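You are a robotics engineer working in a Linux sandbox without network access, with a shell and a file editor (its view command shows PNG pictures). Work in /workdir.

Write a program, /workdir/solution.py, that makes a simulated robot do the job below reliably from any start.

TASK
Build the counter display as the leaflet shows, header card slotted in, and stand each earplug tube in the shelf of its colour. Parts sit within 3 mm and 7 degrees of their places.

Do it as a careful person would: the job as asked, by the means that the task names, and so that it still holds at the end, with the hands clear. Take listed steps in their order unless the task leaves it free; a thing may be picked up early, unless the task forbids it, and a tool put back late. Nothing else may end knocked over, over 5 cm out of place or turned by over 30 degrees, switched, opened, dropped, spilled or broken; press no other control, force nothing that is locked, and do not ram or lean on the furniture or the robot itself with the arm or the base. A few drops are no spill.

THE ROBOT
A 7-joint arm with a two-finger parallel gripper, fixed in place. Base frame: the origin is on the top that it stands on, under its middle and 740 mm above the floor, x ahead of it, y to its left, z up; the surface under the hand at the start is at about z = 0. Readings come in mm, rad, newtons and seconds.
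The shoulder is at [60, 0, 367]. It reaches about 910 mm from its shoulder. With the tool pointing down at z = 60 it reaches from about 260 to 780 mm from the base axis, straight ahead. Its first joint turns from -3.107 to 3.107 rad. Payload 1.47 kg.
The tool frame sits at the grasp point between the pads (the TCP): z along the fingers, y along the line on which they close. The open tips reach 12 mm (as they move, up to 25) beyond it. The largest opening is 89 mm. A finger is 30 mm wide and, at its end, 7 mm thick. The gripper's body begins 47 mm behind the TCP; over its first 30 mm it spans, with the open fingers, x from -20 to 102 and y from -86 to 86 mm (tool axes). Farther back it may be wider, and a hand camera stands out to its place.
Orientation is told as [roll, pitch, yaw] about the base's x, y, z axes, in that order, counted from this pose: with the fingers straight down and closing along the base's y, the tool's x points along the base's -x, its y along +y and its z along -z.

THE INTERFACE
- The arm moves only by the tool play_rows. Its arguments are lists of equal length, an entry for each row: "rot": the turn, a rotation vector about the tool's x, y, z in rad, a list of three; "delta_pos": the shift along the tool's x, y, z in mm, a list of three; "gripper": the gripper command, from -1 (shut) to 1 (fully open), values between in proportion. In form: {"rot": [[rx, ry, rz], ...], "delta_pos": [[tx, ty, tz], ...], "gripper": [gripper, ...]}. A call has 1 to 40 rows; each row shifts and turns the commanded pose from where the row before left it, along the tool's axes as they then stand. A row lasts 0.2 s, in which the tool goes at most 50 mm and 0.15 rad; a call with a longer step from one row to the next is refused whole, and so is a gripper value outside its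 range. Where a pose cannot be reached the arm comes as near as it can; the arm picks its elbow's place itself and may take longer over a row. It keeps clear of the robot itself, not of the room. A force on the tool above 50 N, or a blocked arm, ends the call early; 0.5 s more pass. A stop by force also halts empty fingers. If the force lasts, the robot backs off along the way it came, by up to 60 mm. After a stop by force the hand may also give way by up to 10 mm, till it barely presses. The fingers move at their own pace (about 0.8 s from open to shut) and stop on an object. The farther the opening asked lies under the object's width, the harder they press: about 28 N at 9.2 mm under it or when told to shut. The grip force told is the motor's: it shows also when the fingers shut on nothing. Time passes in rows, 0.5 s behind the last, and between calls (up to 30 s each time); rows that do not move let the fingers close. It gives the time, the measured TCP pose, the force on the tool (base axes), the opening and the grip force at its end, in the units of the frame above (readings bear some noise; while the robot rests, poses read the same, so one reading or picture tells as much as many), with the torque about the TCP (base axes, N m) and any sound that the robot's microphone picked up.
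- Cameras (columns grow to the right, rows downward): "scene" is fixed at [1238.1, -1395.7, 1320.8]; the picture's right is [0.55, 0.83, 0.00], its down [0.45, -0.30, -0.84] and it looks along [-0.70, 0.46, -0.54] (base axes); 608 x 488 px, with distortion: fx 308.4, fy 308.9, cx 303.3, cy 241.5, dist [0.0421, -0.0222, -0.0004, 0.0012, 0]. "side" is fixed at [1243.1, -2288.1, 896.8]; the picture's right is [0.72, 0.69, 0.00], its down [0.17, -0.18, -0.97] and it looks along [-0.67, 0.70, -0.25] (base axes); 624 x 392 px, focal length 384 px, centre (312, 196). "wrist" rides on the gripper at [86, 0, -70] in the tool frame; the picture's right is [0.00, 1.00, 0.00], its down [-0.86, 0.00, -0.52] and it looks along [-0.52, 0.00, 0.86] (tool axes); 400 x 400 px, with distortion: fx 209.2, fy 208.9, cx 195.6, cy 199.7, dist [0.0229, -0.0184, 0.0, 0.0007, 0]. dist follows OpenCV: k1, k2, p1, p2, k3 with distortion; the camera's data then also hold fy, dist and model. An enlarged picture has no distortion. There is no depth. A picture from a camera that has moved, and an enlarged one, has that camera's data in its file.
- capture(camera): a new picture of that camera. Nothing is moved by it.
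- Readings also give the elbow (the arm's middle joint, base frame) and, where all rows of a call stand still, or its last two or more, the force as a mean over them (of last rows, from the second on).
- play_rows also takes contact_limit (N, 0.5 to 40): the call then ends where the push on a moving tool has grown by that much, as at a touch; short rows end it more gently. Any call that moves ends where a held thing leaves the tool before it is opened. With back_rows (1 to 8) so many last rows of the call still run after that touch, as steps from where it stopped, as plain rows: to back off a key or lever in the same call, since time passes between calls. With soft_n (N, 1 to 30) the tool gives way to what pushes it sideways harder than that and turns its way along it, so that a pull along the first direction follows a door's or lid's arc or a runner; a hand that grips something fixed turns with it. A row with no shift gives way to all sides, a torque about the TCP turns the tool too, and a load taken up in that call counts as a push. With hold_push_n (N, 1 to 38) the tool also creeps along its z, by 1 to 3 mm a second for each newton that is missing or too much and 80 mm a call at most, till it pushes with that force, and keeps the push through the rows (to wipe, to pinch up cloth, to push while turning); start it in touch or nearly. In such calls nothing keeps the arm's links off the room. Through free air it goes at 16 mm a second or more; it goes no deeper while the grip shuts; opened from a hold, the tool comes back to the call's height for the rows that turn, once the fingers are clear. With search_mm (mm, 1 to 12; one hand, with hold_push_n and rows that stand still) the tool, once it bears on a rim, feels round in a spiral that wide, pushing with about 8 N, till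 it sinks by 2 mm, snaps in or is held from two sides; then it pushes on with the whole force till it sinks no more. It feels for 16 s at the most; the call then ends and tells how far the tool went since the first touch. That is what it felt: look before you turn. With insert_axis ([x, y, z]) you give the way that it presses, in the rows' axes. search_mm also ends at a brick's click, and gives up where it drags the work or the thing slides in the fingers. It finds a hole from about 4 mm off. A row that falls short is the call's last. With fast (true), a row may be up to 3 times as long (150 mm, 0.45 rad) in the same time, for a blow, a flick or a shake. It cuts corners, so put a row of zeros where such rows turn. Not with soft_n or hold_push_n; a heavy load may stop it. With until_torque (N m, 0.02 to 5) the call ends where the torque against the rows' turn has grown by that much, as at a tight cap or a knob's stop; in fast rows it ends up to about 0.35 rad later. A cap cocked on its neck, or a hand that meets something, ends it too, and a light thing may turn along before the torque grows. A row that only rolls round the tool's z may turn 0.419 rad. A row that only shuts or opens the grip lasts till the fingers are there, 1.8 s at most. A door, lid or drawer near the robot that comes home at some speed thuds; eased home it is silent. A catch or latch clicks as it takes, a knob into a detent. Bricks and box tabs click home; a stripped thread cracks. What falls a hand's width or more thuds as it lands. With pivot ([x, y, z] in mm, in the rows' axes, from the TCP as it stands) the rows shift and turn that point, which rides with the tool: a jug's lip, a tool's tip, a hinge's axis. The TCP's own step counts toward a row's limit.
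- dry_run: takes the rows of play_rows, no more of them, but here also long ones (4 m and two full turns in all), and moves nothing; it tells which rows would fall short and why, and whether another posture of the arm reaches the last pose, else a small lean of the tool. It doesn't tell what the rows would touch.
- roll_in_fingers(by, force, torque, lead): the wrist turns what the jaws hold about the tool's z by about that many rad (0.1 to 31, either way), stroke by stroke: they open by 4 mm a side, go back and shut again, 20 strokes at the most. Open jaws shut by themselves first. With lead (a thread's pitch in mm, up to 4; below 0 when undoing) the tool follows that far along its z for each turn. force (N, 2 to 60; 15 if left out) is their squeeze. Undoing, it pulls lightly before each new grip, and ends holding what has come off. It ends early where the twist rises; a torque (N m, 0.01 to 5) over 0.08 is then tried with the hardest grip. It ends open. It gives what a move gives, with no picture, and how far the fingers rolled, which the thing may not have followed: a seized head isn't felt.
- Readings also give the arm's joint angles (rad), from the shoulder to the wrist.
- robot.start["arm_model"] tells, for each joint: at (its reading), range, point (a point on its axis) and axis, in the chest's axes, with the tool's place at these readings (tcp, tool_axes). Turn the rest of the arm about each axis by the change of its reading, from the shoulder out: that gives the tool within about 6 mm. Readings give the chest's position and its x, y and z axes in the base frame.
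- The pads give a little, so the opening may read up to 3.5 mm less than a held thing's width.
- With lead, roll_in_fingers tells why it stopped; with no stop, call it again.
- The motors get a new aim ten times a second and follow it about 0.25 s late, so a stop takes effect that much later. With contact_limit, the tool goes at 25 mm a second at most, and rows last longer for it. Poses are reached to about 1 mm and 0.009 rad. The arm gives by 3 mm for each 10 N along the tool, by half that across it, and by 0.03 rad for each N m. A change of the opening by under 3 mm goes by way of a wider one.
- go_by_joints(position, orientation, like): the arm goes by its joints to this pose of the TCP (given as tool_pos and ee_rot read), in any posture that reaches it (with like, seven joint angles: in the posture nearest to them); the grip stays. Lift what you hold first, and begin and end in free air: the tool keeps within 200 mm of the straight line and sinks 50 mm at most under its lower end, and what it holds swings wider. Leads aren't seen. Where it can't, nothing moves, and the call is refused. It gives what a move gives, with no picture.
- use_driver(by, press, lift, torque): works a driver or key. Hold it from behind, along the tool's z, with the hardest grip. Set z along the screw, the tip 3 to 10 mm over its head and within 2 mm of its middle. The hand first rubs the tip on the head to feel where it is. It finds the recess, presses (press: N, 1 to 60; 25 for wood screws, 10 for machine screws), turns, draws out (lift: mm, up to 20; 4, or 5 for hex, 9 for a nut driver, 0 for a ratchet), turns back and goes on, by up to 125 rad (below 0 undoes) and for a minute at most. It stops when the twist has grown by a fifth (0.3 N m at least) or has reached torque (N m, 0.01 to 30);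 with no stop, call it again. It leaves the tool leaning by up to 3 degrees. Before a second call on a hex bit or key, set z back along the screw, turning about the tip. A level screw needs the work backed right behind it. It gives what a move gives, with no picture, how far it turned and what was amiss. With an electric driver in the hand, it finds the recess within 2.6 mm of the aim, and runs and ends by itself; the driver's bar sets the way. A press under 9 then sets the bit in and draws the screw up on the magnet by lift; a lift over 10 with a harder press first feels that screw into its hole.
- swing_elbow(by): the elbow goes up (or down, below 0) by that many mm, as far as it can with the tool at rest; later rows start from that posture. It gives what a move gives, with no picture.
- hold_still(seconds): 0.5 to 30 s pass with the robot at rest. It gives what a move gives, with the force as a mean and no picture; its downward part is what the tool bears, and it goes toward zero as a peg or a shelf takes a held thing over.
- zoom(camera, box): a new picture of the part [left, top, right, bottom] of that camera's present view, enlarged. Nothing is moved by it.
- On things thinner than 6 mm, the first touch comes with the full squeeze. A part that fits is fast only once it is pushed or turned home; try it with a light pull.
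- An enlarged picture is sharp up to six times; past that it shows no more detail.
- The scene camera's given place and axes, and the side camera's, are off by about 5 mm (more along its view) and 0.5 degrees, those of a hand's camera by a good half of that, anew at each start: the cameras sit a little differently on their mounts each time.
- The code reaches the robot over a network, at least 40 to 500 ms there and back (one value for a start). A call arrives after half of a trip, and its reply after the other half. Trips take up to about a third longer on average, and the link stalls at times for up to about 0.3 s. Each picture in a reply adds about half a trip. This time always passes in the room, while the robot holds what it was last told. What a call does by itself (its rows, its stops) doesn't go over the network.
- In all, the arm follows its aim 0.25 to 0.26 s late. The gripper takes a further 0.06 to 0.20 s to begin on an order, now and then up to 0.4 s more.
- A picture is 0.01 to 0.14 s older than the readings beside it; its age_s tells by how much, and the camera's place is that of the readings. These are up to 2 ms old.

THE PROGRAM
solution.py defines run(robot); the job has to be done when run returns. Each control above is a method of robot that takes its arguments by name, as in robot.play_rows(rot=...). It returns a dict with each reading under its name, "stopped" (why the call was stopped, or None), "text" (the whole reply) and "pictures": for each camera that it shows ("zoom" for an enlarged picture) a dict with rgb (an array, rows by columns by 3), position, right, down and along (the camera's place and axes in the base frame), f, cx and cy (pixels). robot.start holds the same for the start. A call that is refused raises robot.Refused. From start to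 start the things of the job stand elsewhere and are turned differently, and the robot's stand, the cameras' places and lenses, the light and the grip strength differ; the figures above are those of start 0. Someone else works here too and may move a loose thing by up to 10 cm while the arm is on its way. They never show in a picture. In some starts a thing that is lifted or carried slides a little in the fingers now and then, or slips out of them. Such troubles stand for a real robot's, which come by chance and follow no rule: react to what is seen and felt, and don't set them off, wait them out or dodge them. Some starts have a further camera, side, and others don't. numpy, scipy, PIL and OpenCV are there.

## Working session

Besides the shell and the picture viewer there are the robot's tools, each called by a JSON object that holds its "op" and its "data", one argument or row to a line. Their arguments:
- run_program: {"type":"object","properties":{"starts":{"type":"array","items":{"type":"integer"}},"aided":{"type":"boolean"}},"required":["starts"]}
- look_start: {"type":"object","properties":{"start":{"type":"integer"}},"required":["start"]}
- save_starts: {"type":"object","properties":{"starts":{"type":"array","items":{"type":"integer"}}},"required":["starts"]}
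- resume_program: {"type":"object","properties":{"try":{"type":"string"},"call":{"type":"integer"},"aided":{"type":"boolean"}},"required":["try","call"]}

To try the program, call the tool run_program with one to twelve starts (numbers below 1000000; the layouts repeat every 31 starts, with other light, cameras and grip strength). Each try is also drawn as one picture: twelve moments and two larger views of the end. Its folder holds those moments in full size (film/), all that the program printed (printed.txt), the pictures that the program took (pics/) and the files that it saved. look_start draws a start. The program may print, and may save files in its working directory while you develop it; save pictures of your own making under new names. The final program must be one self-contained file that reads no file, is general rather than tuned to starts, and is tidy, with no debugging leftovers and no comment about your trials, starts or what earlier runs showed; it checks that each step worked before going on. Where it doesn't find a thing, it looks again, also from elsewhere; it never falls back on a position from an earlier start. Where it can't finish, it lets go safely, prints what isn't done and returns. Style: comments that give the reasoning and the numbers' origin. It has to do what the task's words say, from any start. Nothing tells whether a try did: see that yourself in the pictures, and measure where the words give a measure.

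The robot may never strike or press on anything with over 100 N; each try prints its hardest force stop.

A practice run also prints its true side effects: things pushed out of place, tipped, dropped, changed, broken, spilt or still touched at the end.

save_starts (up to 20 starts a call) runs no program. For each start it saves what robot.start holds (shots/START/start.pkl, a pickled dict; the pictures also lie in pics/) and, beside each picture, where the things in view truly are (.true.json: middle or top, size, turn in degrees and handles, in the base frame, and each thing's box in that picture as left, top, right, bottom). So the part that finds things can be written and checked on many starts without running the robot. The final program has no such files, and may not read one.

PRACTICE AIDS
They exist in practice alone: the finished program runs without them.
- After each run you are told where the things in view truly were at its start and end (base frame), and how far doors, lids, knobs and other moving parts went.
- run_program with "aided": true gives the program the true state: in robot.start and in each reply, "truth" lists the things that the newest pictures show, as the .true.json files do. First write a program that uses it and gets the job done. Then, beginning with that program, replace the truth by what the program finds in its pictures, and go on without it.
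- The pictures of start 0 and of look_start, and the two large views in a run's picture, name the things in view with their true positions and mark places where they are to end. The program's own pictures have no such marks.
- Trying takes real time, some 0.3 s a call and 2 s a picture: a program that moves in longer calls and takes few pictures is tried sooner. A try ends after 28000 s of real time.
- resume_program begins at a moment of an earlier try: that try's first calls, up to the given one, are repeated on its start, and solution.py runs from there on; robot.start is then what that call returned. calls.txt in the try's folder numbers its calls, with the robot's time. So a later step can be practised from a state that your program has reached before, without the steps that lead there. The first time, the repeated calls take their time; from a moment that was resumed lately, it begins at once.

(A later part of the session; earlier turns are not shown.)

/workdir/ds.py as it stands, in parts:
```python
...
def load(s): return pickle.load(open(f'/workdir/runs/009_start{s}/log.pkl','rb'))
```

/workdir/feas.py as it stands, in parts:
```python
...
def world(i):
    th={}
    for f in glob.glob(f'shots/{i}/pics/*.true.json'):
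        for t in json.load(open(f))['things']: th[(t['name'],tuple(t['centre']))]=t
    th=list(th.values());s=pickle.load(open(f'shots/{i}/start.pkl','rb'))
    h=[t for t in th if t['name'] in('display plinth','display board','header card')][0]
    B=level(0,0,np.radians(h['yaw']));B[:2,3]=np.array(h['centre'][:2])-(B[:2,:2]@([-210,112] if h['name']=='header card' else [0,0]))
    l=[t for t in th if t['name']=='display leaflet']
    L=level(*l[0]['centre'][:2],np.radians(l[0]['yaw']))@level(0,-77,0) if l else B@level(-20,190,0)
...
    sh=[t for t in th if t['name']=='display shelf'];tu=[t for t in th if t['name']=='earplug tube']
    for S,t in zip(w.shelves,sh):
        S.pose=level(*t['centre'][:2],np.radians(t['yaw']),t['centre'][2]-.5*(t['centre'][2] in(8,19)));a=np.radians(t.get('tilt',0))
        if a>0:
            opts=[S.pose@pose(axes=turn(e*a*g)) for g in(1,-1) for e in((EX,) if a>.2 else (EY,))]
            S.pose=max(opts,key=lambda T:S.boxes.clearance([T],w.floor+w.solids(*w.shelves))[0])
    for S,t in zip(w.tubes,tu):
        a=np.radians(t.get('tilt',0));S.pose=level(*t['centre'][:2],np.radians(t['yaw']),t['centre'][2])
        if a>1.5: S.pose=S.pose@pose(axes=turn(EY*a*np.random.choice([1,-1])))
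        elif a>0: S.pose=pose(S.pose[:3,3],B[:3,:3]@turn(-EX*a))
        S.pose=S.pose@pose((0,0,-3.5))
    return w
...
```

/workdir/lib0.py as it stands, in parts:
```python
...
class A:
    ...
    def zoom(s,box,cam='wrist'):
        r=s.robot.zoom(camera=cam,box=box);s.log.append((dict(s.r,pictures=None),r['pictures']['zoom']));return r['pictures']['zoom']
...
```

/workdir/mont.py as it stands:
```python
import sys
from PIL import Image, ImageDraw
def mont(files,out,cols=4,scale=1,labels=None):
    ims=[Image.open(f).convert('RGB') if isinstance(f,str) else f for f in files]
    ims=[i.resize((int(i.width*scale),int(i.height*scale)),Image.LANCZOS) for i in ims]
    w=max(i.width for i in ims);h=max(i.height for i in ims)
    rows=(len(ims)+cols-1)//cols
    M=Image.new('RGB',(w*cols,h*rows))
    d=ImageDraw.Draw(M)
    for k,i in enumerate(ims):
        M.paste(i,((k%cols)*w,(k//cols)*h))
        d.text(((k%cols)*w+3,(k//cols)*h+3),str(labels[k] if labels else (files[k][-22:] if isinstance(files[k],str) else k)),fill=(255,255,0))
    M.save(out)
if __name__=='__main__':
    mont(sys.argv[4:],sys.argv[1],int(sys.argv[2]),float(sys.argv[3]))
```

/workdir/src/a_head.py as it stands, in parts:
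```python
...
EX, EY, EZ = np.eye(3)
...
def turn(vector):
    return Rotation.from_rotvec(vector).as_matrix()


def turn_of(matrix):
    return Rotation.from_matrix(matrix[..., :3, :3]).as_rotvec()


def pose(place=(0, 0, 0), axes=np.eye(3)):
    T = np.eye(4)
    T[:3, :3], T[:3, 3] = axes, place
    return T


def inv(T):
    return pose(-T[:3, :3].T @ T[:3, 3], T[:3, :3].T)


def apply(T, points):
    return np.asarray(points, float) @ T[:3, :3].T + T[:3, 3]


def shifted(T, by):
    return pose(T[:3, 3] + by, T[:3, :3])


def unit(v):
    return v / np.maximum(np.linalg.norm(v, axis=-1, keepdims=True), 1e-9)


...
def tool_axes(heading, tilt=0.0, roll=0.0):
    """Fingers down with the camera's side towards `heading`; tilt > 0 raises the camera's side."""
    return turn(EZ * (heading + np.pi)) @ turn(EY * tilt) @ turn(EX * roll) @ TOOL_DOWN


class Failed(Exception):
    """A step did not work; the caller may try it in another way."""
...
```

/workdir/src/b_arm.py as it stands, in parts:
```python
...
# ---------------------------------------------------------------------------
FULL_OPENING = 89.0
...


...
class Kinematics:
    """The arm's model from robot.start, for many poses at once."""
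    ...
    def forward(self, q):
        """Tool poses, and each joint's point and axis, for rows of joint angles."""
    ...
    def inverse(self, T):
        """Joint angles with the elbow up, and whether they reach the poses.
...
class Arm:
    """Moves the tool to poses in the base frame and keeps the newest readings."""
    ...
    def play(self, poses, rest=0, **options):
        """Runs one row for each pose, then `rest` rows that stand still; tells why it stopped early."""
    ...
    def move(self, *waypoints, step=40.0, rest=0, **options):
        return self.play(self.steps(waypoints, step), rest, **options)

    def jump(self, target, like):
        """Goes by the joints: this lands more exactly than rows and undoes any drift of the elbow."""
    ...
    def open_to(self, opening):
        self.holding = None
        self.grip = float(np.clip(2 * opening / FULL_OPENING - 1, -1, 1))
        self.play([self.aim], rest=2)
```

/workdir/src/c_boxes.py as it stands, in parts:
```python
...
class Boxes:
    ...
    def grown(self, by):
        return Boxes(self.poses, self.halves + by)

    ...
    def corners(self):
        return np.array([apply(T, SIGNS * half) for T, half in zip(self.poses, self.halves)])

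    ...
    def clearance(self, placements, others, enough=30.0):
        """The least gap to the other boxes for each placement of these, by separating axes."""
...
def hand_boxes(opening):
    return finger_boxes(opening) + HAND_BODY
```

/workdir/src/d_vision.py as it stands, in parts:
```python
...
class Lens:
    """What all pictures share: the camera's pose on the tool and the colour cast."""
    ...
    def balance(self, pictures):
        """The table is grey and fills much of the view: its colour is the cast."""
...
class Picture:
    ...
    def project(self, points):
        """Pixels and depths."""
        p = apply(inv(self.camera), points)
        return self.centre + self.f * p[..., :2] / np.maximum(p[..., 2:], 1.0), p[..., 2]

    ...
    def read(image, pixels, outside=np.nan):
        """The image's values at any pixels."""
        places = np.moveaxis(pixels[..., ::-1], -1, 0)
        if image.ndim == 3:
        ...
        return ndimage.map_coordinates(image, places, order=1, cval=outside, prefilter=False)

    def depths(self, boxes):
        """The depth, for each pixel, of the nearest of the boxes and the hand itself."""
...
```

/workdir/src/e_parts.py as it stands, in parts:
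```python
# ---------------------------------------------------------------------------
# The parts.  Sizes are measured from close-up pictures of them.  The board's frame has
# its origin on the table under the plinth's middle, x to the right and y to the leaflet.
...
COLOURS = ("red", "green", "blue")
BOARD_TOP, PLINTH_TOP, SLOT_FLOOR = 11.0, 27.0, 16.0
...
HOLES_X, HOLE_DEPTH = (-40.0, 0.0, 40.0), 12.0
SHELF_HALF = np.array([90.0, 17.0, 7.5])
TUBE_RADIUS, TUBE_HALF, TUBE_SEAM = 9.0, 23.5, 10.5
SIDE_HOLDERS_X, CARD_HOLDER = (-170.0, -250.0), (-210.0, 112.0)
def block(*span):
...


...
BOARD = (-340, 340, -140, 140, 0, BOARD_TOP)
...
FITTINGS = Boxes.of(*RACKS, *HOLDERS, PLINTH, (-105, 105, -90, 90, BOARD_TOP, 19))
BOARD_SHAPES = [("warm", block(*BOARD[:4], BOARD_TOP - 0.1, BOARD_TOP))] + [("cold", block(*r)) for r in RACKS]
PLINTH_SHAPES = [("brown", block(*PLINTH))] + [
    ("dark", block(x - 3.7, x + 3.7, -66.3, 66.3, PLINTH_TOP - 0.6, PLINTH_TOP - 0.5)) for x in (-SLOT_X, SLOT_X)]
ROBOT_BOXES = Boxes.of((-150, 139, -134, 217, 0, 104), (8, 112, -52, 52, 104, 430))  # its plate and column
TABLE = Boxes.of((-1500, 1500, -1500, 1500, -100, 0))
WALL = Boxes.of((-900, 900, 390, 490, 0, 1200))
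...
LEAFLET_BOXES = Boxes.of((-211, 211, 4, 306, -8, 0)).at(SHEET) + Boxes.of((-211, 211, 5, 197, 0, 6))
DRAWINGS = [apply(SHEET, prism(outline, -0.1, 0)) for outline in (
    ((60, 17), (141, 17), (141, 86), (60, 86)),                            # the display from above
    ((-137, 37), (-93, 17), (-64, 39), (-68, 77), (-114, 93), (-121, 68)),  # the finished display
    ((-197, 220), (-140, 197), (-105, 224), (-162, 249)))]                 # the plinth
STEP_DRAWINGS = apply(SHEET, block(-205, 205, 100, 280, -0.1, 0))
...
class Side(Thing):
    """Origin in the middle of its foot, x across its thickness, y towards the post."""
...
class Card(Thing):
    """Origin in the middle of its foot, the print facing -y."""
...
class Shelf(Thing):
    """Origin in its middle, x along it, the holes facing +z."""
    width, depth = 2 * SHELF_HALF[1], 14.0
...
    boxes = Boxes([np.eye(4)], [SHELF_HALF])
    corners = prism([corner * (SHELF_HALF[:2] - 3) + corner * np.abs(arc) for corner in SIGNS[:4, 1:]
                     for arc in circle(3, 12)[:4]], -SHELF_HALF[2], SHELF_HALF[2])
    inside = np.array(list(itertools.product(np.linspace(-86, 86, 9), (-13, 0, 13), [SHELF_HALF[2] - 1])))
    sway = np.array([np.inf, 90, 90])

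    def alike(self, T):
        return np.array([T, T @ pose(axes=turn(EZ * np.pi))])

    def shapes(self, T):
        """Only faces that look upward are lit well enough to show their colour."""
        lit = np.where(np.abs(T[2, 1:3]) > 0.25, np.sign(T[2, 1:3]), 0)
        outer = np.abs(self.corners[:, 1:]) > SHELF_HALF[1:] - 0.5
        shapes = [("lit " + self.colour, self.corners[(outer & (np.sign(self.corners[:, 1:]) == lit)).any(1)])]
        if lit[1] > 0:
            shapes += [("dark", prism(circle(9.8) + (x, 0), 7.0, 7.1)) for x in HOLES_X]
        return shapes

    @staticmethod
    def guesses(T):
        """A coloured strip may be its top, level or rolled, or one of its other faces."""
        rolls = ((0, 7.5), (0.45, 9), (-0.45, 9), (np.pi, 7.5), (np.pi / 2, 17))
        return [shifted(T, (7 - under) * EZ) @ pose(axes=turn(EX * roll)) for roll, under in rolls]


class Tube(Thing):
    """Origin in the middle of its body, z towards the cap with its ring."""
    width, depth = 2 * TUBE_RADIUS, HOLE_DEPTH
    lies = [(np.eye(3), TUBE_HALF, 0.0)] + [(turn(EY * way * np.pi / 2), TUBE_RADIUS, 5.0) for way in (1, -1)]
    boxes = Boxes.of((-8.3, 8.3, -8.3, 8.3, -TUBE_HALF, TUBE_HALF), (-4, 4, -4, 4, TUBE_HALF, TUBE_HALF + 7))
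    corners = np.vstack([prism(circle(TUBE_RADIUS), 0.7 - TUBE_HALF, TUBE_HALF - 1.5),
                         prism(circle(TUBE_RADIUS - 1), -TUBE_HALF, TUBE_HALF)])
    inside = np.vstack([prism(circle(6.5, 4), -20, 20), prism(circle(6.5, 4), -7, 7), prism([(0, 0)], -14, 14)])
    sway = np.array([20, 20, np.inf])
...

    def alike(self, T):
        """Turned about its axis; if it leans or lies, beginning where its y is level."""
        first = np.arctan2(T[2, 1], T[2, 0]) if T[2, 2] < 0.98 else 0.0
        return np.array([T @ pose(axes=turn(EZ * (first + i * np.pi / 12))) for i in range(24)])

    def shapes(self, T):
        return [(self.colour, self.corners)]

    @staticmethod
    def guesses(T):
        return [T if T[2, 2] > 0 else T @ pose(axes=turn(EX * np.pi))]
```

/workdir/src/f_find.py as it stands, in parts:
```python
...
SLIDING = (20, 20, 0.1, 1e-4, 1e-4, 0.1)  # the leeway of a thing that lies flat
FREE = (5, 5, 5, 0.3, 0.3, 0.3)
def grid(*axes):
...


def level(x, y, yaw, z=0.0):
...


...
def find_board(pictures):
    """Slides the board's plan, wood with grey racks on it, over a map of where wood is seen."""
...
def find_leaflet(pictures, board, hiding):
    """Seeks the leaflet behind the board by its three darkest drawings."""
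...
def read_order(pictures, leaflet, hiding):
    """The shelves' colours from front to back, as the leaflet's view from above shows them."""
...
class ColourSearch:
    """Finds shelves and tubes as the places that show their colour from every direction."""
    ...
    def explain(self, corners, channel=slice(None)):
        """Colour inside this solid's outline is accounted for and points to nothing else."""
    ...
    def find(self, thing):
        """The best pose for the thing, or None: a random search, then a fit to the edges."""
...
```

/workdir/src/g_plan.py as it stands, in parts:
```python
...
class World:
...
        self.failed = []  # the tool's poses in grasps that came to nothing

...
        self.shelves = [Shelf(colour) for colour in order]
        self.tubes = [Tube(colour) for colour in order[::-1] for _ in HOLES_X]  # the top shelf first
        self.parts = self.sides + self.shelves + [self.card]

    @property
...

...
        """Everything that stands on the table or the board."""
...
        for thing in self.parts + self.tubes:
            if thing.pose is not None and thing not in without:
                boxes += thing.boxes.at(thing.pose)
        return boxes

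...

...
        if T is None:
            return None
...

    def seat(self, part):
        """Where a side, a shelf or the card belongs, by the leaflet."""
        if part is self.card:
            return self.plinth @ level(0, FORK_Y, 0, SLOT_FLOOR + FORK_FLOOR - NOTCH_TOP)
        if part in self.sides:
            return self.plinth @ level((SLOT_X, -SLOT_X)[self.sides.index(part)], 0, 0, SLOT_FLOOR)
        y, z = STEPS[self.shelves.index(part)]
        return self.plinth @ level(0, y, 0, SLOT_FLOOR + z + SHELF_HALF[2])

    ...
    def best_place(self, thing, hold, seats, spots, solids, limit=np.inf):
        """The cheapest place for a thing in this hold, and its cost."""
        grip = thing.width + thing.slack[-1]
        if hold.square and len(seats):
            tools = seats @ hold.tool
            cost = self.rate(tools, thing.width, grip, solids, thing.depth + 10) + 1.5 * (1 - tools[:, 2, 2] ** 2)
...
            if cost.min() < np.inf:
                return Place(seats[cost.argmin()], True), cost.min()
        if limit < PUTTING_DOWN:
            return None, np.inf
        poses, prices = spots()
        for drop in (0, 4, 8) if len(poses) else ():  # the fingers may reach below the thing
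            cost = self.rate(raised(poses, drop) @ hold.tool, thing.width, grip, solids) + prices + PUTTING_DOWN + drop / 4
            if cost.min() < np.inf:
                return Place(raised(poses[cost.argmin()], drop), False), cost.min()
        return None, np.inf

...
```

```bash
cd /workdir && cat > src/h_work.py <<'E'
# ---------------------------------------------------------------------------
# Moving about and looking
# ---------------------------------------------------------------------------
class Scout:
    """Takes the hand from place to place and keeps the world up to date from what it sees."""

    def __init__(self, robot):
        self.robot, self.arm = robot, Arm(robot)
        self.raw = robot.start["pictures"]["wrist"]
        self.lens = Lens(self.raw, self.arm.tool)
        self.world = None
        self.held, self.hold = None, None  # the thing in the fingers, and how it sits there

    def moving_boxes(self):
        boxes = hand_boxes(self.arm.opening)
        return boxes + self.held.boxes.at(inv(self.hold.tool)) if self.held else boxes

    def obstacles(self):
        return self.world.solids(self.held) + self.world.floor if self.world else ROBOT_BOXES + TABLE.grown(200)

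    def travel(self, target):
        """Up, over and down by the joints, no higher than is needed to pass everything by 15 mm."""
        kinematics, moving, obstacles = self.arm.kinematics, self.moving_boxes(), self.obstacles()

        def room(a, b):
            count = 3 + int(np.abs(b - a).max() / 0.03)
            return moving.clearance(kinematics.forward(np.linspace(a, b, count))[0], obstacles, 15).min()

        def ladder(T, q):
            """Postures above this one, drawn a little towards the middle of the reach, and the room on the way."""
            inward = unit(T[:3, 3] * [1, 1, 0]) * np.clip(480 - np.hypot(*T[:2, 3]), -100, 100) / 400
            heights = np.array([25, 55, 90, 140, 200])
            above, reached = kinematics.inverse([shifted(T, h * EZ + max(0, h - 90) * inward) for h in heights])
            spare = 1.5 - min(2.5, room(q, q))
            return [(0, q, np.inf)] + [(h, up, room(q, up) + spare) for h, up in zip(heights[reached], above[reached])
                                       if np.abs(up - q).max() < 1.5]

        (goal,), (reached,) = kinematics.inverse(target)
        if not reached:
            raise Failed("a pose is out of reach")
        start, best = self.arm.joints, (-np.inf, None)
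        for (_, a, first), (_, b, last) in sorted(itertools.product(ladder(self.arm.aim, start), ladder(target, goal)),
                                                  key=lambda pair: pair[0][0] + pair[1][0]):
            least = room(a, b) if min(first, last) > 0 else min(first, last)
            if least > best[0]:
                best = least, [start, a, b, goal]
            if least >= 15:
                break
        if best[0] < 1:
            raise Failed("there is no free way")
        # Short stretches keep the arm's own way close to the one that was checked.
        stops = [q for a, b in itertools.pairwise(best[1])
                 for q in np.linspace(a, b, 1 + int(np.ceil(np.abs((b - a) / STRETCH).max())))[1:]]
        for q in stops[:-1]:
            self.arm.jump(kinematics.forward(q[None])[0][0], q)
        self.arm.jump(target, goal)

    def picture(self, around=None):
        """The wrist camera's whole view or, enlarged, the part around some points."""
        self.arm.play([], rest=1)  # a picture may be older than the last move
        size = np.array(self.raw["rgb"].shape[1::-1])
        low, high = np.zeros(2), size
        if around is not None:
            local = apply(inv(self.arm.tool @ self.lens.mount), around)
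            pixels = local[:, :2] / np.maximum(local[:, 2:], 1) * self.raw["f"] + [self.raw["cx"], self.raw["cy"]]
            pixels = np.clip(pixels, 0, size)
            width = np.clip(np.ptp(pixels, axis=0).max() + 50, 100, size.min())
            low = np.clip((pixels.min(0) + pixels.max(0) - width) / 2, 0, size - width)
            high = low + width
        reply = self.robot.zoom(camera="wrist", box=[int(v) for v in (*low, *high)])
        return Picture(reply["pictures"]["zoom"], self.lens, self.arm.tool, self.arm.opening)

    def view(self, camera, target, headings=None, around=None):
        """A picture of the target from about the given place, or None if the hand can't get there."""
        headings = np.arange(16) * np.pi / 8 if headings is None else headings
        axes = np.array([tool_axes(heading, tilt) for heading in headings for tilt in np.arange(-0.3, 1.01, 0.13)])
        outward = unit(camera * [1, 1, 0]) * np.sign(480 - np.hypot(*camera[:2]))
        for shift in range(0, 200, 30):
            tools = np.array([pose(camera + shift * outward - R @ self.lens.mount[:3, 3], R) for R in axes])
            # The fingers fill the lower part of the picture, so the target is put above its middle.
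            seen = unit(np.array([apply(inv(tool @ self.lens.mount), target) for tool in tools]))
            off = np.arccos(np.clip(seen @ unit(np.array([0, -0.25, 1])), -1, 1))
            q, reached = self.arm.kinematics.inverse(tools)
            free = self.moving_boxes().clearance(tools, self.obstacles() + ROBOT_BOXES.grown(10), 18) >= 18
            cost = np.where(reached & free & (off < 0.35) & (q[:, 3] > 0.6) & (q[:, 3] < 3.05),
                            3 * off + np.abs(q[:, 2]) + 0.15 * np.abs(q - self.arm.joints).sum(1), np.inf)
            if cost.min() < np.inf:
                try:
                    self.travel(tools[cost.argmin()])
                    return self.picture(around)
                except Dropped:
                    raise
                except Failed:
                    continue
        return None

    def views(self, board, pairs, **options):
        """Pictures for pairs of a camera's place and a target in the board's frame."""
        pictures = [self.view(apply(board, camera), apply(board, target), **options) for camera, target in pairs]
        return [picture for picture in pictures if picture]

    def overview(self, board, shift=0.0):
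        """Two rows of places above the board, from which everything is seen from several sides."""
        places = ((330, -170), (330, 70), (140, 70), (140, -170), (-60, -170), (-60, 70), (-260, 70), (-220, -60))
        return self.views(board, [((x + shift, y + shift / 2, 390), (0.95 * x, 0.5 * y - 20, 0)) for x, y in places])

    def get_bearings(self):
        """Finds the board, measures the camera's mounting on it, reads the leaflet and finds the loose things."""
        self.arm.open_to(FULL_OPENING)
        self.arm.move(shifted(self.arm.aim, max(0, 400 - self.arm.aim[2, 3]) * EZ))
        pictures, board = [], None
        for bearings in ((0.7, 0.0, -0.7), (-1.4, -0.35, 0.35, 1.4), (2.1, -2.1)):
            for bearing in bearings:
                self.travel(pose((60 + 330 * np.cos(bearing), 330 * np.sin(bearing), 400), tool_axes(bearing, 0.5)))
                pictures.append(self.picture())
            self.lens.balance(pictures)
            board = find_board(pictures)
            if board is not None:
                break
        else:
            raise Failed("the board was not found")
        self.world = world = World(self.arm.kinematics, board)
        pictures += self.overview(board)
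        # The mounting error turns with the hand, so views of the plinth from four sides show it.
        close = []
        for heading in np.arange(-1, 3) * np.pi / 2:
            close += self.views(board, [((20 + 90 * np.cos(heading), -50 + 70 * np.sin(heading), 300), (20, -60, 20))],
                                headings=turn_of(board)[2] + heading + np.array([-0.3, 0, 0.3]),
                                around=apply(board, block(-130, 170, -140, 90, 11, 27)))
        world.board = world.plinth = fit(pictures + close, BOARD_SHAPES + PLINTH_SHAPES, board, SLIDING, (10, 5, 3, 2),
                                         ROBOT_BOXES, (4, 4, 6, 0.008, 0.008, 0.008), 4).pose
        self.check_plinth(close)
        for shift in (50, -50, None):
            hiding = world.hiding(leaflet=False)
            leaflet = find_leaflet(pictures, world.board, hiding)
            order = leaflet is not None and read_order(pictures, leaflet, hiding)
            if order:
                world.follow(leaflet, order)
                return self.locate(pictures)
            if shift:
                pictures += self.views(world.board, [((x + shift, -40, 330), (x, 230, 70)) for x in (-90, 90)])
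        raise Failed("the leaflet could not be read")

    def survey(self, shift=0.0):
        self.arm.open_to(FULL_OPENING)
        self.locate(self.overview(self.world.board, shift))

    def locate(self, pictures):
        """Finds all shelves and tubes that are not in their places."""
        world = self.world
        loose = [thing for thing in world.shelves + world.tubes if not thing.placed]
        space = grid(np.arange(-480, 520, 7.0), np.arange(-330, 290, 7.0), np.arange(6, 150, 8.0)).reshape(-1, 3)
        search = ColourSearch(pictures, world.hiding(*loose), apply(world.board, space))
        for drawing in DRAWINGS[:2] + [STEP_DRAWINGS]:
            search.explain(apply(world.leaflet, drawing))
        search.explain(apply(world.card.pose, Card.boxes.corners().reshape(-1, 3)), COLOURS.index("blue"))
        for thing in world.shelves + world.tubes:
            if thing.placed:
                search.explain(apply(thing.pose, thing.corners), COLOURS.index(thing.colour))
        for thing in loose:
            thing.pose = world.settle(thing, search.find(thing))
        for tube in world.tubes:
            if not tube.placed and tube.pose is not None and tube.pose[2, 2] < 0.9:
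                self.find_cap(tube, pictures)

    def find_cap(self, tube, pictures):
        """Looks closely at a tube that lies or leans, to tell at which end its cap is."""
        middle, hiding = tube.pose[:3, 3], self.world.hiding(tube)
        across = unit(np.cross(tube.pose[:3, 2], EZ))
        for aside in (0 * across, 70 * across, -70 * across):
            camera = middle + 175 * EZ + aside - 70 * tube.pose[2, 2] * self.world.board[:3, 1]
            picture = self.view(camera, middle, around=apply(tube.pose, tube.corners))
            if picture:
                pictures = pictures + [picture]
                tube.pose = fit(pictures, tube.shapes(tube.pose), tube.pose, FREE, (3, 2, 1.5), hiding).pose
                evidence = cap_evidence(picture, tube.pose, hiding)
                tube.pose = self.world.settle(tube, tube.pose @ pose(axes=turn(EX * np.pi * (evidence < 0))))
                if abs(evidence) > 1:
                    return

    def check_plinth(self, pictures):
        """The plinth has some play between its corner blocks."""
        world = self.world
        seen = fit(pictures, PLINTH_SHAPES, world.plinth, (2, 2, 0.1, 1e-4, 1e-4, 0.01), (3, 2, 1.5), world.hiding())
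        if seen.share > 0.4:
            world.plinth = seen.pose


E
python3 - <<'E'
s=open('/workdir/src/g_plan.py').read()
a=s.index("    def __init__(self, kinematics, board, leaflet, order):");b=s.index("    def seat(self, part):")
s=s[:a]+'''    def __init__(self, kinematics, board):
        self.kinematics, self.board, self.plinth = kinematics, board, board
        self.leaflet = board @ level(0, 175, 0)  # it stands behind the board; this does until it has been seen
        self.sides, self.shelves, self.tubes, self.parts = [Side(), Side()], [], [], []
        self.card = Card()
        self.failed = []  # the tool's poses in grasps that came to nothing

    def follow(self, leaflet, order):
        """Takes the shelves' order from the leaflet."""
        self.leaflet = leaflet
        for side, x in zip(self.sides, SIDE_HOLDERS_X):
            side.pose = self.board @ level(x, 0, 0, BOARD_TOP)
        self.card.pose = self.board @ level(*CARD_HOLDER, 0, BOARD_TOP)
        self.shelves = [Shelf(colour) for colour in order]
        self.tubes = [Tube(colour) for colour in order[::-1] for _ in HOLES_X]  # the top shelf first
        self.parts = self.sides + self.shelves + [self.card]

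    @property
    def floor(self):
        return TABLE + Boxes.of(BOARD).at(self.board)

    def solids(self, *without, leaflet=True):
        """Everything that stands on the table or the board."""
        boxes = ROBOT_BOXES + (FITTINGS + WALL).at(self.board) + (LEAFLET_BOXES if leaflet else NOTHING).at(self.leaflet)
        for thing in self.parts + self.tubes:
            if thing.pose is not None and thing not in without:
                boxes += thing.boxes.at(thing.pose)
        return boxes

    def hiding(self, *without, leaflet=True):
        return self.solids(*without, leaflet=leaflet) + Boxes.of(BOARD).at(self.board)

    def settle(self, thing, T):
        """A thing that is seen all but level on the table or the board rests exactly so."""
        if T is None:
            return None
        for rest, height, _ in thing.lies:
            up = T[:3, :3] @ rest[2] if rest[2, 2] else unit(EZ - T[2, 2] * T[:3, 2])
            for floor in (0.0, BOARD_TOP):
                if up[2] > np.cos(thing.level_within) and abs(T[2, 3] - height - floor) < 3:
                    return pose((*T[:2, 3], height + floor), turn(np.cross(up, EZ)) @ T[:3, :3])
        return T

'''+s[b:]
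s=s.replace("+ 1.5 * (1 - tools[:, 2, 2] ** 2)\n","+ 1.5 * (1 - tools[:, 2, 2] ** 2)\n            cost[-tools[:, 2, 2] < np.cos(0.85)] = np.inf\n")
open('/workdir/src/g_plan.py','w').write(s)
s=open('/workdir/src/e_parts.py').read()
s=s.replace("    lies = ((np.eye(3), SHELF_HALF[2], 0.0),)\n","    lies, level_within = [(np.eye(3), SHELF_HALF[2], 0.0)], 0.05\n")
s=s.replace("    rests = (0.0, 0.0, 0.9, np.pi / 2)\n","    rests, level_within = (0.0, 0.0, 0.9, np.pi / 2), 0.15\n")
open('/workdir/src/e_parts.py','w').write(s)
s=open('/workdir/src/b_arm.py').read()
s=s.replace("FULL_OPENING = 89.0\n","FULL_OPENING = 89.0\nSTRETCH = np.array([0.7] * 6 + [1.6])  # the most that each joint turns in one move by the joints\n")
open('/workdir/src/b_arm.py','w').write(s)
s=open('/workdir/feas.py').read()
s=s.replace("w=World(Kinematics(s),B,L,COLOURS)","w=World(Kinematics(s),B);w.follow(L,COLOURS)")
open('/workdir/feas.py','w').write(s)
E
cat >> src/f_find.py <<'E'
def cap_evidence(picture, T, hiding):
    """Above 0 if the dark seam between a tube's cap and its body lies towards +z; beyond 1 it is plain."""
    eye = apply(inv(T), picture.camera[:3, 3])
    along, angles = np.arange(-16, 16.1, 0.5), np.arctan2(eye[1], eye[0]) + np.linspace(-0.8, 0.8, 9)
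    points = np.array([[(TUBE_RADIUS * np.cos(a), TUBE_RADIUS * np.sin(a), z) for a in angles] for z in along])
    pixels, depth = picture.project(apply(T, points))
    seen = (picture.read(picture.depths(hiding), pixels, 0) > depth - 4).all(0)
    if not seen.any():
        return 0.0
    light = picture.read(picture.light, pixels)[:, seen].mean(1)
    dip = np.minimum(light[:-8], light[8:]) - light[4:-4]
    upper, lower = (dip[np.abs(along[4:-4] - z) < 2].max() for z in (TUBE_SEAM, -TUBE_SEAM))
    return (upper - lower) / 0.1


E
ls runs/008_start15 runs/008_start15/pics | head -30; python3 -c "
import pickle,glob
for f in sorted(glob.glob('runs/00[578]*/log.pkl')):
    L=pickle.load(open(f,'rb'));print(f,len(L),[l[0] for l in L][:12])
"
```

```text
runs/008_start15:
calls.txt
film
film.png
log.pkl
pics
printed.txt
solution.py

runs/008_start15/pics:
000_scene.json
000_scene.png
000_wrist.json
000_wrist.png
015_wrist.json
015_wrist.png
023_wrist.json
023_wrist.png
041_wrist.json
041_wrist.png
049_wrist.json
049_wrist.png
068_wrist.json
068_wrist.png
076_wrist.json
076_wrist.png
093_wrist.json
093_wrist.png
100_wrist.json
100_wrist.png
runs/005_start3/log.pkl 18 [{'stopped': None, 'text': "t: 27.4\ntool_pos: [700.4, 0.2, 400.0]\nee_rot: [0.004, 0.0, 1.881]\nforce: [-0.4, 0.6, -0.5]\nmean force: [0.15, -0.07, 0.19]\nmoment: [0.01, 0.04, -0.02]\nopening: 88.9\nfinger_force: 0.1\njoint angles: [0.03, 0.677, -0.058, 0.873, 0.035, 1.595, 1.246]\nelbow: [282.3, 3.6, 563.6]\njoints allow a turn about the tool's z of: [1.92, -4.538]\nchest position: [-0.0, -0.0, 367.0]\nchest axes: [[1.0, 0.0, 0.0], [0.0, 1.0, 0.0], [0.0, 0.0, 1.0]]", 't': 27.4, 'tool_pos': [700.4, 0.2, 400.0], 'ee_rot': [0.004, 0.0, 1.881], 'force': [-0.4, 0.6, -0.5], 'mean force': [0.15, -0.07, 0.19], 'moment':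 [0.01, 0.04, -0.02], 'opening': 88.9, 'finger_force': 0.1, 'joint angles': [0.03, 0.677, -0.058, 0.873, 0.035, 1.595, 1.246], 'elbow': [282.3, 3.6, 563.6], "joints allow a turn about the tool's z of": [1.92, -4.538], 'chest position': [-0.0, -0.0, 367.0], 'chest axes': [[1.0, 0.0, 0.0], [0.0, 1.0, 0.0], [0.0, 0.0, 1.0]], 'pictures': None}, {'stopped': None, 'text': "t: 30.0\ntool_pos: [700.4, 0.2, 400.0]\nee_rot: [0.004, 0.0, 1.881]\nforce: [-0.2, -0.8, 0.2]\nmean force: [0.16, 0.1, -0.07]\nmoment: [0.0, 0.01, 0.01]\nopening: 27.2\nfinger_force: 0.0\njoint angles: [0.03, 0.677, -0.058, 0.874, 0.035, 1.595, 1.246]\nelbow: [282.3, 3.6, 563.6]\njoints allow a turn about the tool's z of: [1.92, -4.538]\nchest position: [-0.0, -0.0, 367.0]\nchest axes: [[1.0, 0.0, 0.0], [0.0, 1.0, 0.0], [0.0, 0.0, 1.0]]", 't': 30.0, 'tool_pos': [700.4, 0.2, 400.0], 'ee_rot': [0.004, 0.0, 1.881], 'force': [-0.2, -0.8, 0.2], 'mean force': [0.16, 0.1, -0.07], 'moment': [0.0, 0.01, 0.01], 'opening': 27.2, 'finger_force': 0.0, 'joint angles': [0.03, 0.677, -0.058, 0.874, 0.035, 1.595, 1.246], 'elbow': [282.3, 3.6, 563.6], "joints allow a turn about the tool's z of": [1.92, -4.538], 'chest position': [-0.0, -0.0, 367.0], 'chest axes': [[1.0, 0.0, 0.0], [0.0, 1.0, 0.0], [0.0, 0.0, 1.0]], 'pictures': None}, {'stopped': None, 'text': "t: 32.4\ntool_pos: [700.4, 0.2, 399.9]\nee_rot: [0.004, 0.0, 1.881]\nforce: [0.4, 0.9, -0.5]\nmean force: [-0.11, 0.12, -0.02]\nmoment: [0.0, 0.0, 0.01]\nopening: 0.0\nfinger_force: 21.1\njoint angles: [0.03, 0.677, -0.058, 0.874, 0.035, 1.595, 1.246]\nelbow: [282.3, 3.6, 563.6]\njoints allow a turn about the tool's z of: [1.92, -4.538]\nchest position: [-0.0, -0.0, 367.0]\nchest axes: [[1.0, 0.0, 0.0], [0.0, 1.0, 0.0], [0.0, 0.0, 1.0]]", 't': 32.4, 'tool_pos': [700.4,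 0.2, 399.9], 'ee_rot': [0.004, 0.0, 1.881], 'force': [0.4, 0.9, -0.5], 'mean force': [-0.11, 0.12, -0.02], 'moment': [0.0, 0.0, 0.01], 'opening': 0.0, 'finger_force': 21.1, 'joint angles': [0.03, 0.677, -0.058, 0.874, 0.035, 1.595, 1.246], 'elbow': [282.3, 3.6, 563.6], "joints allow a turn about the tool's z of": [1.92, -4.538], 'chest position': [-0.0, -0.0, 367.0], 'chest axes': [[1.0, 0.0, 0.0], [0.0, 1.0, 0.0], [0.0, 0.0, 1.0]], 'pictures': None}, {'stopped': None, 'text': "t: 37.9\ntool_pos: [699.9, -0.1, 399.7]\nee_rot: [0.003, 0.0, -2.829]\nforce: [-0.2, -0.3, -0.1]\nmean force: [0.01, 0.06, 0.04]\nmoment: [-0.03, -0.01, 0.0]\nopening: 88.6\nfinger_force: 0.1\njoint angles: [-0.009, 0.667, 0.019, 0.892, -0.016, 1.583, -0.305]\nelbow: [284.6, 0.7, 564.6]\njoints allow a turn about the tool's z of: [3.491, -2.793]\nchest position: [-0.0, -0.0, 367.0]\nchest axes: [[1.0, 0.0, 0.0], [0.0, 1.0, 0.0], [0.0, 0.0, 1.0]]", 't': 37.9, 'tool_pos': [699.9, -0.1, 399.7], 'ee_rot': [0.003, 0.0, -2.829], 'force': [-0.2, -0.3, -0.1], 'mean force': [0.01, 0.06, 0.04], 'moment': [-0.03, -0.01, 0.0], 'opening': 88.6, 'finger_force': 0.1, 'joint angles': [-0.009, 0.667, 0.019, 0.892, -0.016, 1.583, -0.305], 'elbow': [284.6, 0.7, 564.6], "joints allow a turn about the tool's z of": [3.491, -2.793], 'chest position': [-0.0, -0.0, 367.0], 'chest axes': [[1.0, 0.0, 0.0], [0.0, 1.0, 0.0], [0.0, 0.0, 1.0]], 'pictures': None}, {'stopped': None, 'text': "t: 40.7\ntool_pos: [699.9, -0.0, 399.7]\nee_rot: [0.003, 0.0, -2.829]\nforce: [0.2, 0.4, -0.2]\nmean force: [-0.06, -0.08, -0.1]\nmoment: [-0.01, -0.03, 0.0]\nopening: 26.0\nfinger_force: 0.1\njoint angles: [-0.009, 0.667, 0.019, 0.892, -0.016, 1.583, -0.305]\nelbow: [284.6, 0.7, 564.6]\njoints allow a turn about the tool's z of: [3.491, -2.793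]\nchest position: [-0.0, -0.0, 367.0]\nchest axes: [[1.0, 0.0, 0.0], [0.0, 1.0, 0.0], [0.0, 0.0, 1.0]]", 't': 40.7, 'tool_pos': [699.9, -0.0, 399.7], 'ee_rot': [0.003, 0.0, -2.829], 'force': [0.2, 0.4, -0.2], 'mean force': [-0.06, -0.08, -0.1], 'moment': [-0.01, -0.03, 0.0], 'opening': 26.0, 'finger_force': 0.1, 'joint angles': [-0.009, 0.667, 0.019, 0.892, -0.016, 1.583, -0.305], 'elbow': [284.6, 0.7, 564.6], "joints allow a turn about the tool's z of": [3.491, -2.793], 'chest position': [-0.0, -0.0, 367.0], 'chest axes': [[1.0, 0.0, 0.0], [0.0, 1.0, 0.0], [0.0, 0.0, 1.0]], 'pictures': None}, {'stopped': None, 'text': "t: 43.2\ntool_pos: [699.9, -0.0, 399.7]\nee_rot: [0.003, 0.0, -2.829]\nforce: [0.3, 0.1, -0.8]\nmean force: [-0.05, -0.04, -0.1]\nmoment: [-0.04, -0.03, -0.03]\nopening: 0.1\nfinger_force: 21.8\njoint angles: [-0.009, 0.667, 0.019, 0.892, -0.016, 1.583, -0.305]\nelbow: [284.6, 0.7, 564.6]\njoints allow a turn about the tool's z of: [3.491, -2.793]\nchest position: [-0.0, -0.0, 367.0]\nchest axes: [[1.0, 0.0, 0.0], [0.0, 1.0, 0.0], [0.0, 0.0, 1.0]]", 't': 43.2, 'tool_pos': [699.9, -0.0, 399.7], 'ee_rot': [0.003, 0.0, -2.829], 'force': [0.3, 0.1, -0.8], 'mean force': [-0.05, -0.04, -0.1], 'moment': [-0.04, -0.03, -0.03], 'opening': 0.1, 'finger_force': 21.8, 'joint angles': [-0.009, 0.667, 0.019, 0.892, -0.016, 1.583, -0.305], 'elbow': [284.6, 0.7, 564.6], "joints allow a turn about the tool's z of": [3.491, -2.793], 'chest position': [-0.0, -0.0, 367.0], 'chest axes': [[1.0, 0.0, 0.0], [0.0, 1.0, 0.0], [0.0, 0.0, 1.0]], 'pictures': None}, {'stopped': None, 'text': "t: 49.8\ntool_pos: [449.9, 183.1, 91.1]\nee_rot: [-0.005, -0.602, -3.14]\nforce: [-0.5, 0.5, 0.3]\nmoment: [-0.04, -0.01, 0.02]\nopening: 88.7\nfinger_force: 0.3\njoint angles: [0.335, 0.686, 0.005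, 1.799, 0.202, 1.236, 0.218]\nelbow: [273.0, 75.4, 560.9]\njoints allow a turn about the tool's z of: [3.316, -4.014]\nchest position: [-0.0, -0.0, 367.0]\nchest axes: [[1.0, 0.0, 0.0], [0.0, 1.0, 0.0], [0.0, 0.0, 1.0]]", 't': 49.8, 'tool_pos': [449.9, 183.1, 91.1], 'ee_rot': [-0.005, -0.602, -3.14], 'force': [-0.5, 0.5, 0.3], 'moment': [-0.04, -0.01, 0.02], 'opening': 88.7, 'finger_force': 0.3, 'joint angles': [0.335, 0.686, 0.005, 1.799, 0.202, 1.236, 0.218], 'elbow': [273.0, 75.4, 560.9], "joints allow a turn about the tool's z of": [3.316, -4.014], 'chest position': [-0.0, -0.0, 367.0], 'chest axes': [[1.0, 0.0, 0.0], [0.0, 1.0, 0.0], [0.0, 0.0, 1.0]], 'pictures': None}, {'stopped': None, 'text': "t: 49.8\ntool_pos: [449.9, 183.1, 91.1]\nee_rot: [-0.005, -0.602, -3.14]\nforce: [-0.5, 0.5, 0.3]\nmoment: [-0.04, -0.01, 0.02]\nopening: 88.7\nfinger_force: 0.3\njoint angles: [0.335, 0.686, 0.005, 1.799, 0.202, 1.236, 0.218]\nelbow: [273.0, 75.4, 560.9]\njoints allow a turn about the tool's z of: [3.316, -4.014]\nchest position: [-0.0, -0.0, 367.0]\nchest axes: [[1.0, 0.0, 0.0], [0.0, 1.0, 0.0], [0.0, 0.0, 1.0]]", 't': 49.8, 'tool_pos': [449.9, 183.1, 91.1], 'ee_rot': [-0.005, -0.602, -3.14], 'force': [-0.5, 0.5, 0.3], 'moment': [-0.04, -0.01, 0.02], 'opening': 88.7, 'finger_force': 0.3, 'joint angles': [0.335, 0.686, 0.005, 1.799, 0.202, 1.236, 0.218], 'elbow': [273.0, 75.4, 560.9], "joints allow a turn about the tool's z of": [3.316, -4.014], 'chest position': [-0.0, -0.0, 367.0], 'chest axes': [[1.0, 0.0, 0.0], [0.0, 1.0, 0.0], [0.0, 0.0, 1.0]], 'pictures': None}, {'stopped': None, 'text': "t: 49.8\ntool_pos: [449.9, 183.1, 91.1]\nee_rot: [-0.005, -0.602, -3.14]\nforce: [-0.5, 0.5, 0.3]\nmoment: [-0.04, -0.01, 0.02]\nopening: 88.7\nfinger_force: 0.3\njoint angles: [0.335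, 0.686, 0.005, 1.799, 0.202, 1.236, 0.218]\nelbow: [273.0, 75.4, 560.9]\njoints allow a turn about the tool's z of: [3.316, -4.014]\nchest position: [-0.0, -0.0, 367.0]\nchest axes: [[1.0, 0.0, 0.0], [0.0, 1.0, 0.0], [0.0, 0.0, 1.0]]", 't': 49.8, 'tool_pos': [449.9, 183.1, 91.1], 'ee_rot': [-0.005, -0.602, -3.14], 'force': [-0.5, 0.5, 0.3], 'moment': [-0.04, -0.01, 0.02], 'opening': 88.7, 'finger_force': 0.3, 'joint angles': [0.335, 0.686, 0.005, 1.799, 0.202, 1.236, 0.218], 'elbow': [273.0, 75.4, 560.9], "joints allow a turn about the tool's z of": [3.316, -4.014], 'chest position': [-0.0, -0.0, 367.0], 'chest axes': [[1.0, 0.0, 0.0], [0.0, 1.0, 0.0], [0.0, 0.0, 1.0]], 'pictures': None}, {'stopped': None, 'text': "t: 49.8\ntool_pos: [449.9, 183.1, 91.1]\nee_rot: [-0.005, -0.602, -3.14]\nforce: [-0.5, 0.5, 0.3]\nmoment: [-0.04, -0.01, 0.02]\nopening: 88.7\nfinger_force: 0.3\njoint angles: [0.335, 0.686, 0.005, 1.799, 0.202, 1.236, 0.218]\nelbow: [273.0, 75.4, 560.9]\njoints allow a turn about the tool's z of: [3.316, -4.014]\nchest position: [-0.0, -0.0, 367.0]\nchest axes: [[1.0, 0.0, 0.0], [0.0, 1.0, 0.0], [0.0, 0.0, 1.0]]", 't': 49.8, 'tool_pos': [449.9, 183.1, 91.1], 'ee_rot': [-0.005, -0.602, -3.14], 'force': [-0.5, 0.5, 0.3], 'moment': [-0.04, -0.01, 0.02], 'opening': 88.7, 'finger_force': 0.3, 'joint angles': [0.335, 0.686, 0.005, 1.799, 0.202, 1.236, 0.218], 'elbow': [273.0, 75.4, 560.9], "joints allow a turn about the tool's z of": [3.316, -4.014], 'chest position': [-0.0, -0.0, 367.0], 'chest axes': [[1.0, 0.0, 0.0], [0.0, 1.0, 0.0], [0.0, 0.0, 1.0]], 'pictures': None}, {'stopped': None, 'text': 't: 55.5\ntool_pos: [280.0, 210.2, 230.1]\nee_rot: [-0.006, -0.398, 1.574]\nforce: [0.1, -0.3, 0.5]\nmoment: [0.0, 0.0, 0.04]\nopening: 88.7\nfinger_force: 0.0\njoint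 angles: [0.609, -0.593, 0.009, 2.948, 0.576, 0.625, 1.74]\nelbow: [-41.2, -68.4, 638.4]\nchest position: [-0.0, -0.0, 367.0]\nchest axes: [[1.0, 0.0, 0.0], [0.0, 1.0, 0.0], [0.0, 0.0, 1.0]]', 't': 55.5, 'tool_pos': [280.0, 210.2, 230.1], 'ee_rot': [-0.006, -0.398, 1.574], 'force': [0.1, -0.3, 0.5], 'moment': [0.0, 0.0, 0.04], 'opening': 88.7, 'finger_force': 0.0, 'joint angles': [0.609, -0.593, 0.009, 2.948, 0.576, 0.625, 1.74], 'elbow': [-41.2, -68.4, 638.4], 'chest position': [-0.0, -0.0, 367.0], 'chest axes': [[1.0, 0.0, 0.0], [0.0, 1.0, 0.0], [0.0, 0.0, 1.0]], 'pictures': None}, {'stopped': None, 'text': 't: 55.5\ntool_pos: [280.0, 210.2, 230.1]\nee_rot: [-0.006, -0.398, 1.574]\nforce: [0.1, -0.3, 0.5]\nmoment: [0.0, 0.0, 0.04]\nopening: 88.7\nfinger_force: 0.0\njoint angles: [0.609, -0.593, 0.009, 2.948, 0.576, 0.625, 1.74]\nelbow: [-41.2, -68.4, 638.4]\nchest position: [-0.0, -0.0, 367.0]\nchest axes: [[1.0, 0.0, 0.0], [0.0, 1.0, 0.0], [0.0, 0.0, 1.0]]', 't': 55.5, 'tool_pos': [280.0, 210.2, 230.1], 'ee_rot': [-0.006, -0.398, 1.574], 'force': [0.1, -0.3, 0.5], 'moment': [0.0, 0.0, 0.04], 'opening': 88.7, 'finger_force': 0.0, 'joint angles': [0.609, -0.593, 0.009, 2.948, 0.576, 0.625, 1.74], 'elbow': [-41.2, -68.4, 638.4], 'chest position': [-0.0, -0.0, 367.0], 'chest axes': [[1.0, 0.0, 0.0], [0.0, 1.0, 0.0], [0.0, 0.0, 1.0]], 'pictures': None}]
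runs/007_start23/log.pkl 37 ['pre', 'hand', 'handz', 'hover', 'after', 'pre', 'hand', 'handz', 'hover', 'after', 'pre', 'hand']
runs/008_start15/log.pkl 13 ['hand', 'hover', 'hand', 'hover', 'hand', 'hover', 'hand', 'hover', 'hand', 'hover', 'hand', 'hover']
runs/008_start35/log.pkl 13 ['hand', 'hover', 'hand', 'hover', 'hand', 'hover', 'hand', 'hover', 'hand', 'hover', 'hand', 'hover']
runs/008_start4/log.pkl 13 ['hand', 'hover', 'hand', 'hover', 'hand', 'hover', 'hand', 'hover', 'hand', 'hover', 'hand', 'hover']
runs/008_start43/log.pkl 13 ['hand', 'hover', 'hand', 'hover', 'hand', 'hover', 'hand', 'hover', 'hand', 'hover', 'hand', 'hover']
runs/008_start46/log.pkl 13 ['hand', 'hover', 'hand', 'hover', 'hand', 'hover', 'hand', 'hover', 'hand', 'hover', 'hand', 'hover']
runs/008_start54/log.pkl 13 ['hand', 'hover', 'hand', 'hover', 'hand', 'hover', 'hand', 'hover', 'hand', 'hover', 'hand', 'hover']
runs/008_start66/log.pkl 13 ['hand', 'hover', 'hand', 'hover', 'hand', 'hover', 'hand', 'hover', 'hand', 'hover', 'hand', 'hover']
runs/008_start74/log.pkl 13 ['hand', 'hover', 'hand', 'hover', 'hand', 'hover', 'hand', 'hover', 'hand', 'hover', 'hand', 'hover']
```

```bash
cd /workdir; python3 -c "
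import pickle,numpy as np
from PIL import Image
from mont import mont
L=pickle.load(open('runs/007_start23/log.pkl','rb'))
z=[l for l in L if l[0]=='handz'];h=[l for l in L if l[0]=='hover']
g=lambda l:Image.fromarray((255*(l[2]['rgb']/255)**.7).astype(np.uint8))
mont([g(z[0]),g(z[2]),g(z[5]),g(z[6]),g(h[0]),g(h[3]),g(h[5]),g(h[6])],'v/a.png',4,0.9)
"
```

```text
(no output)
```

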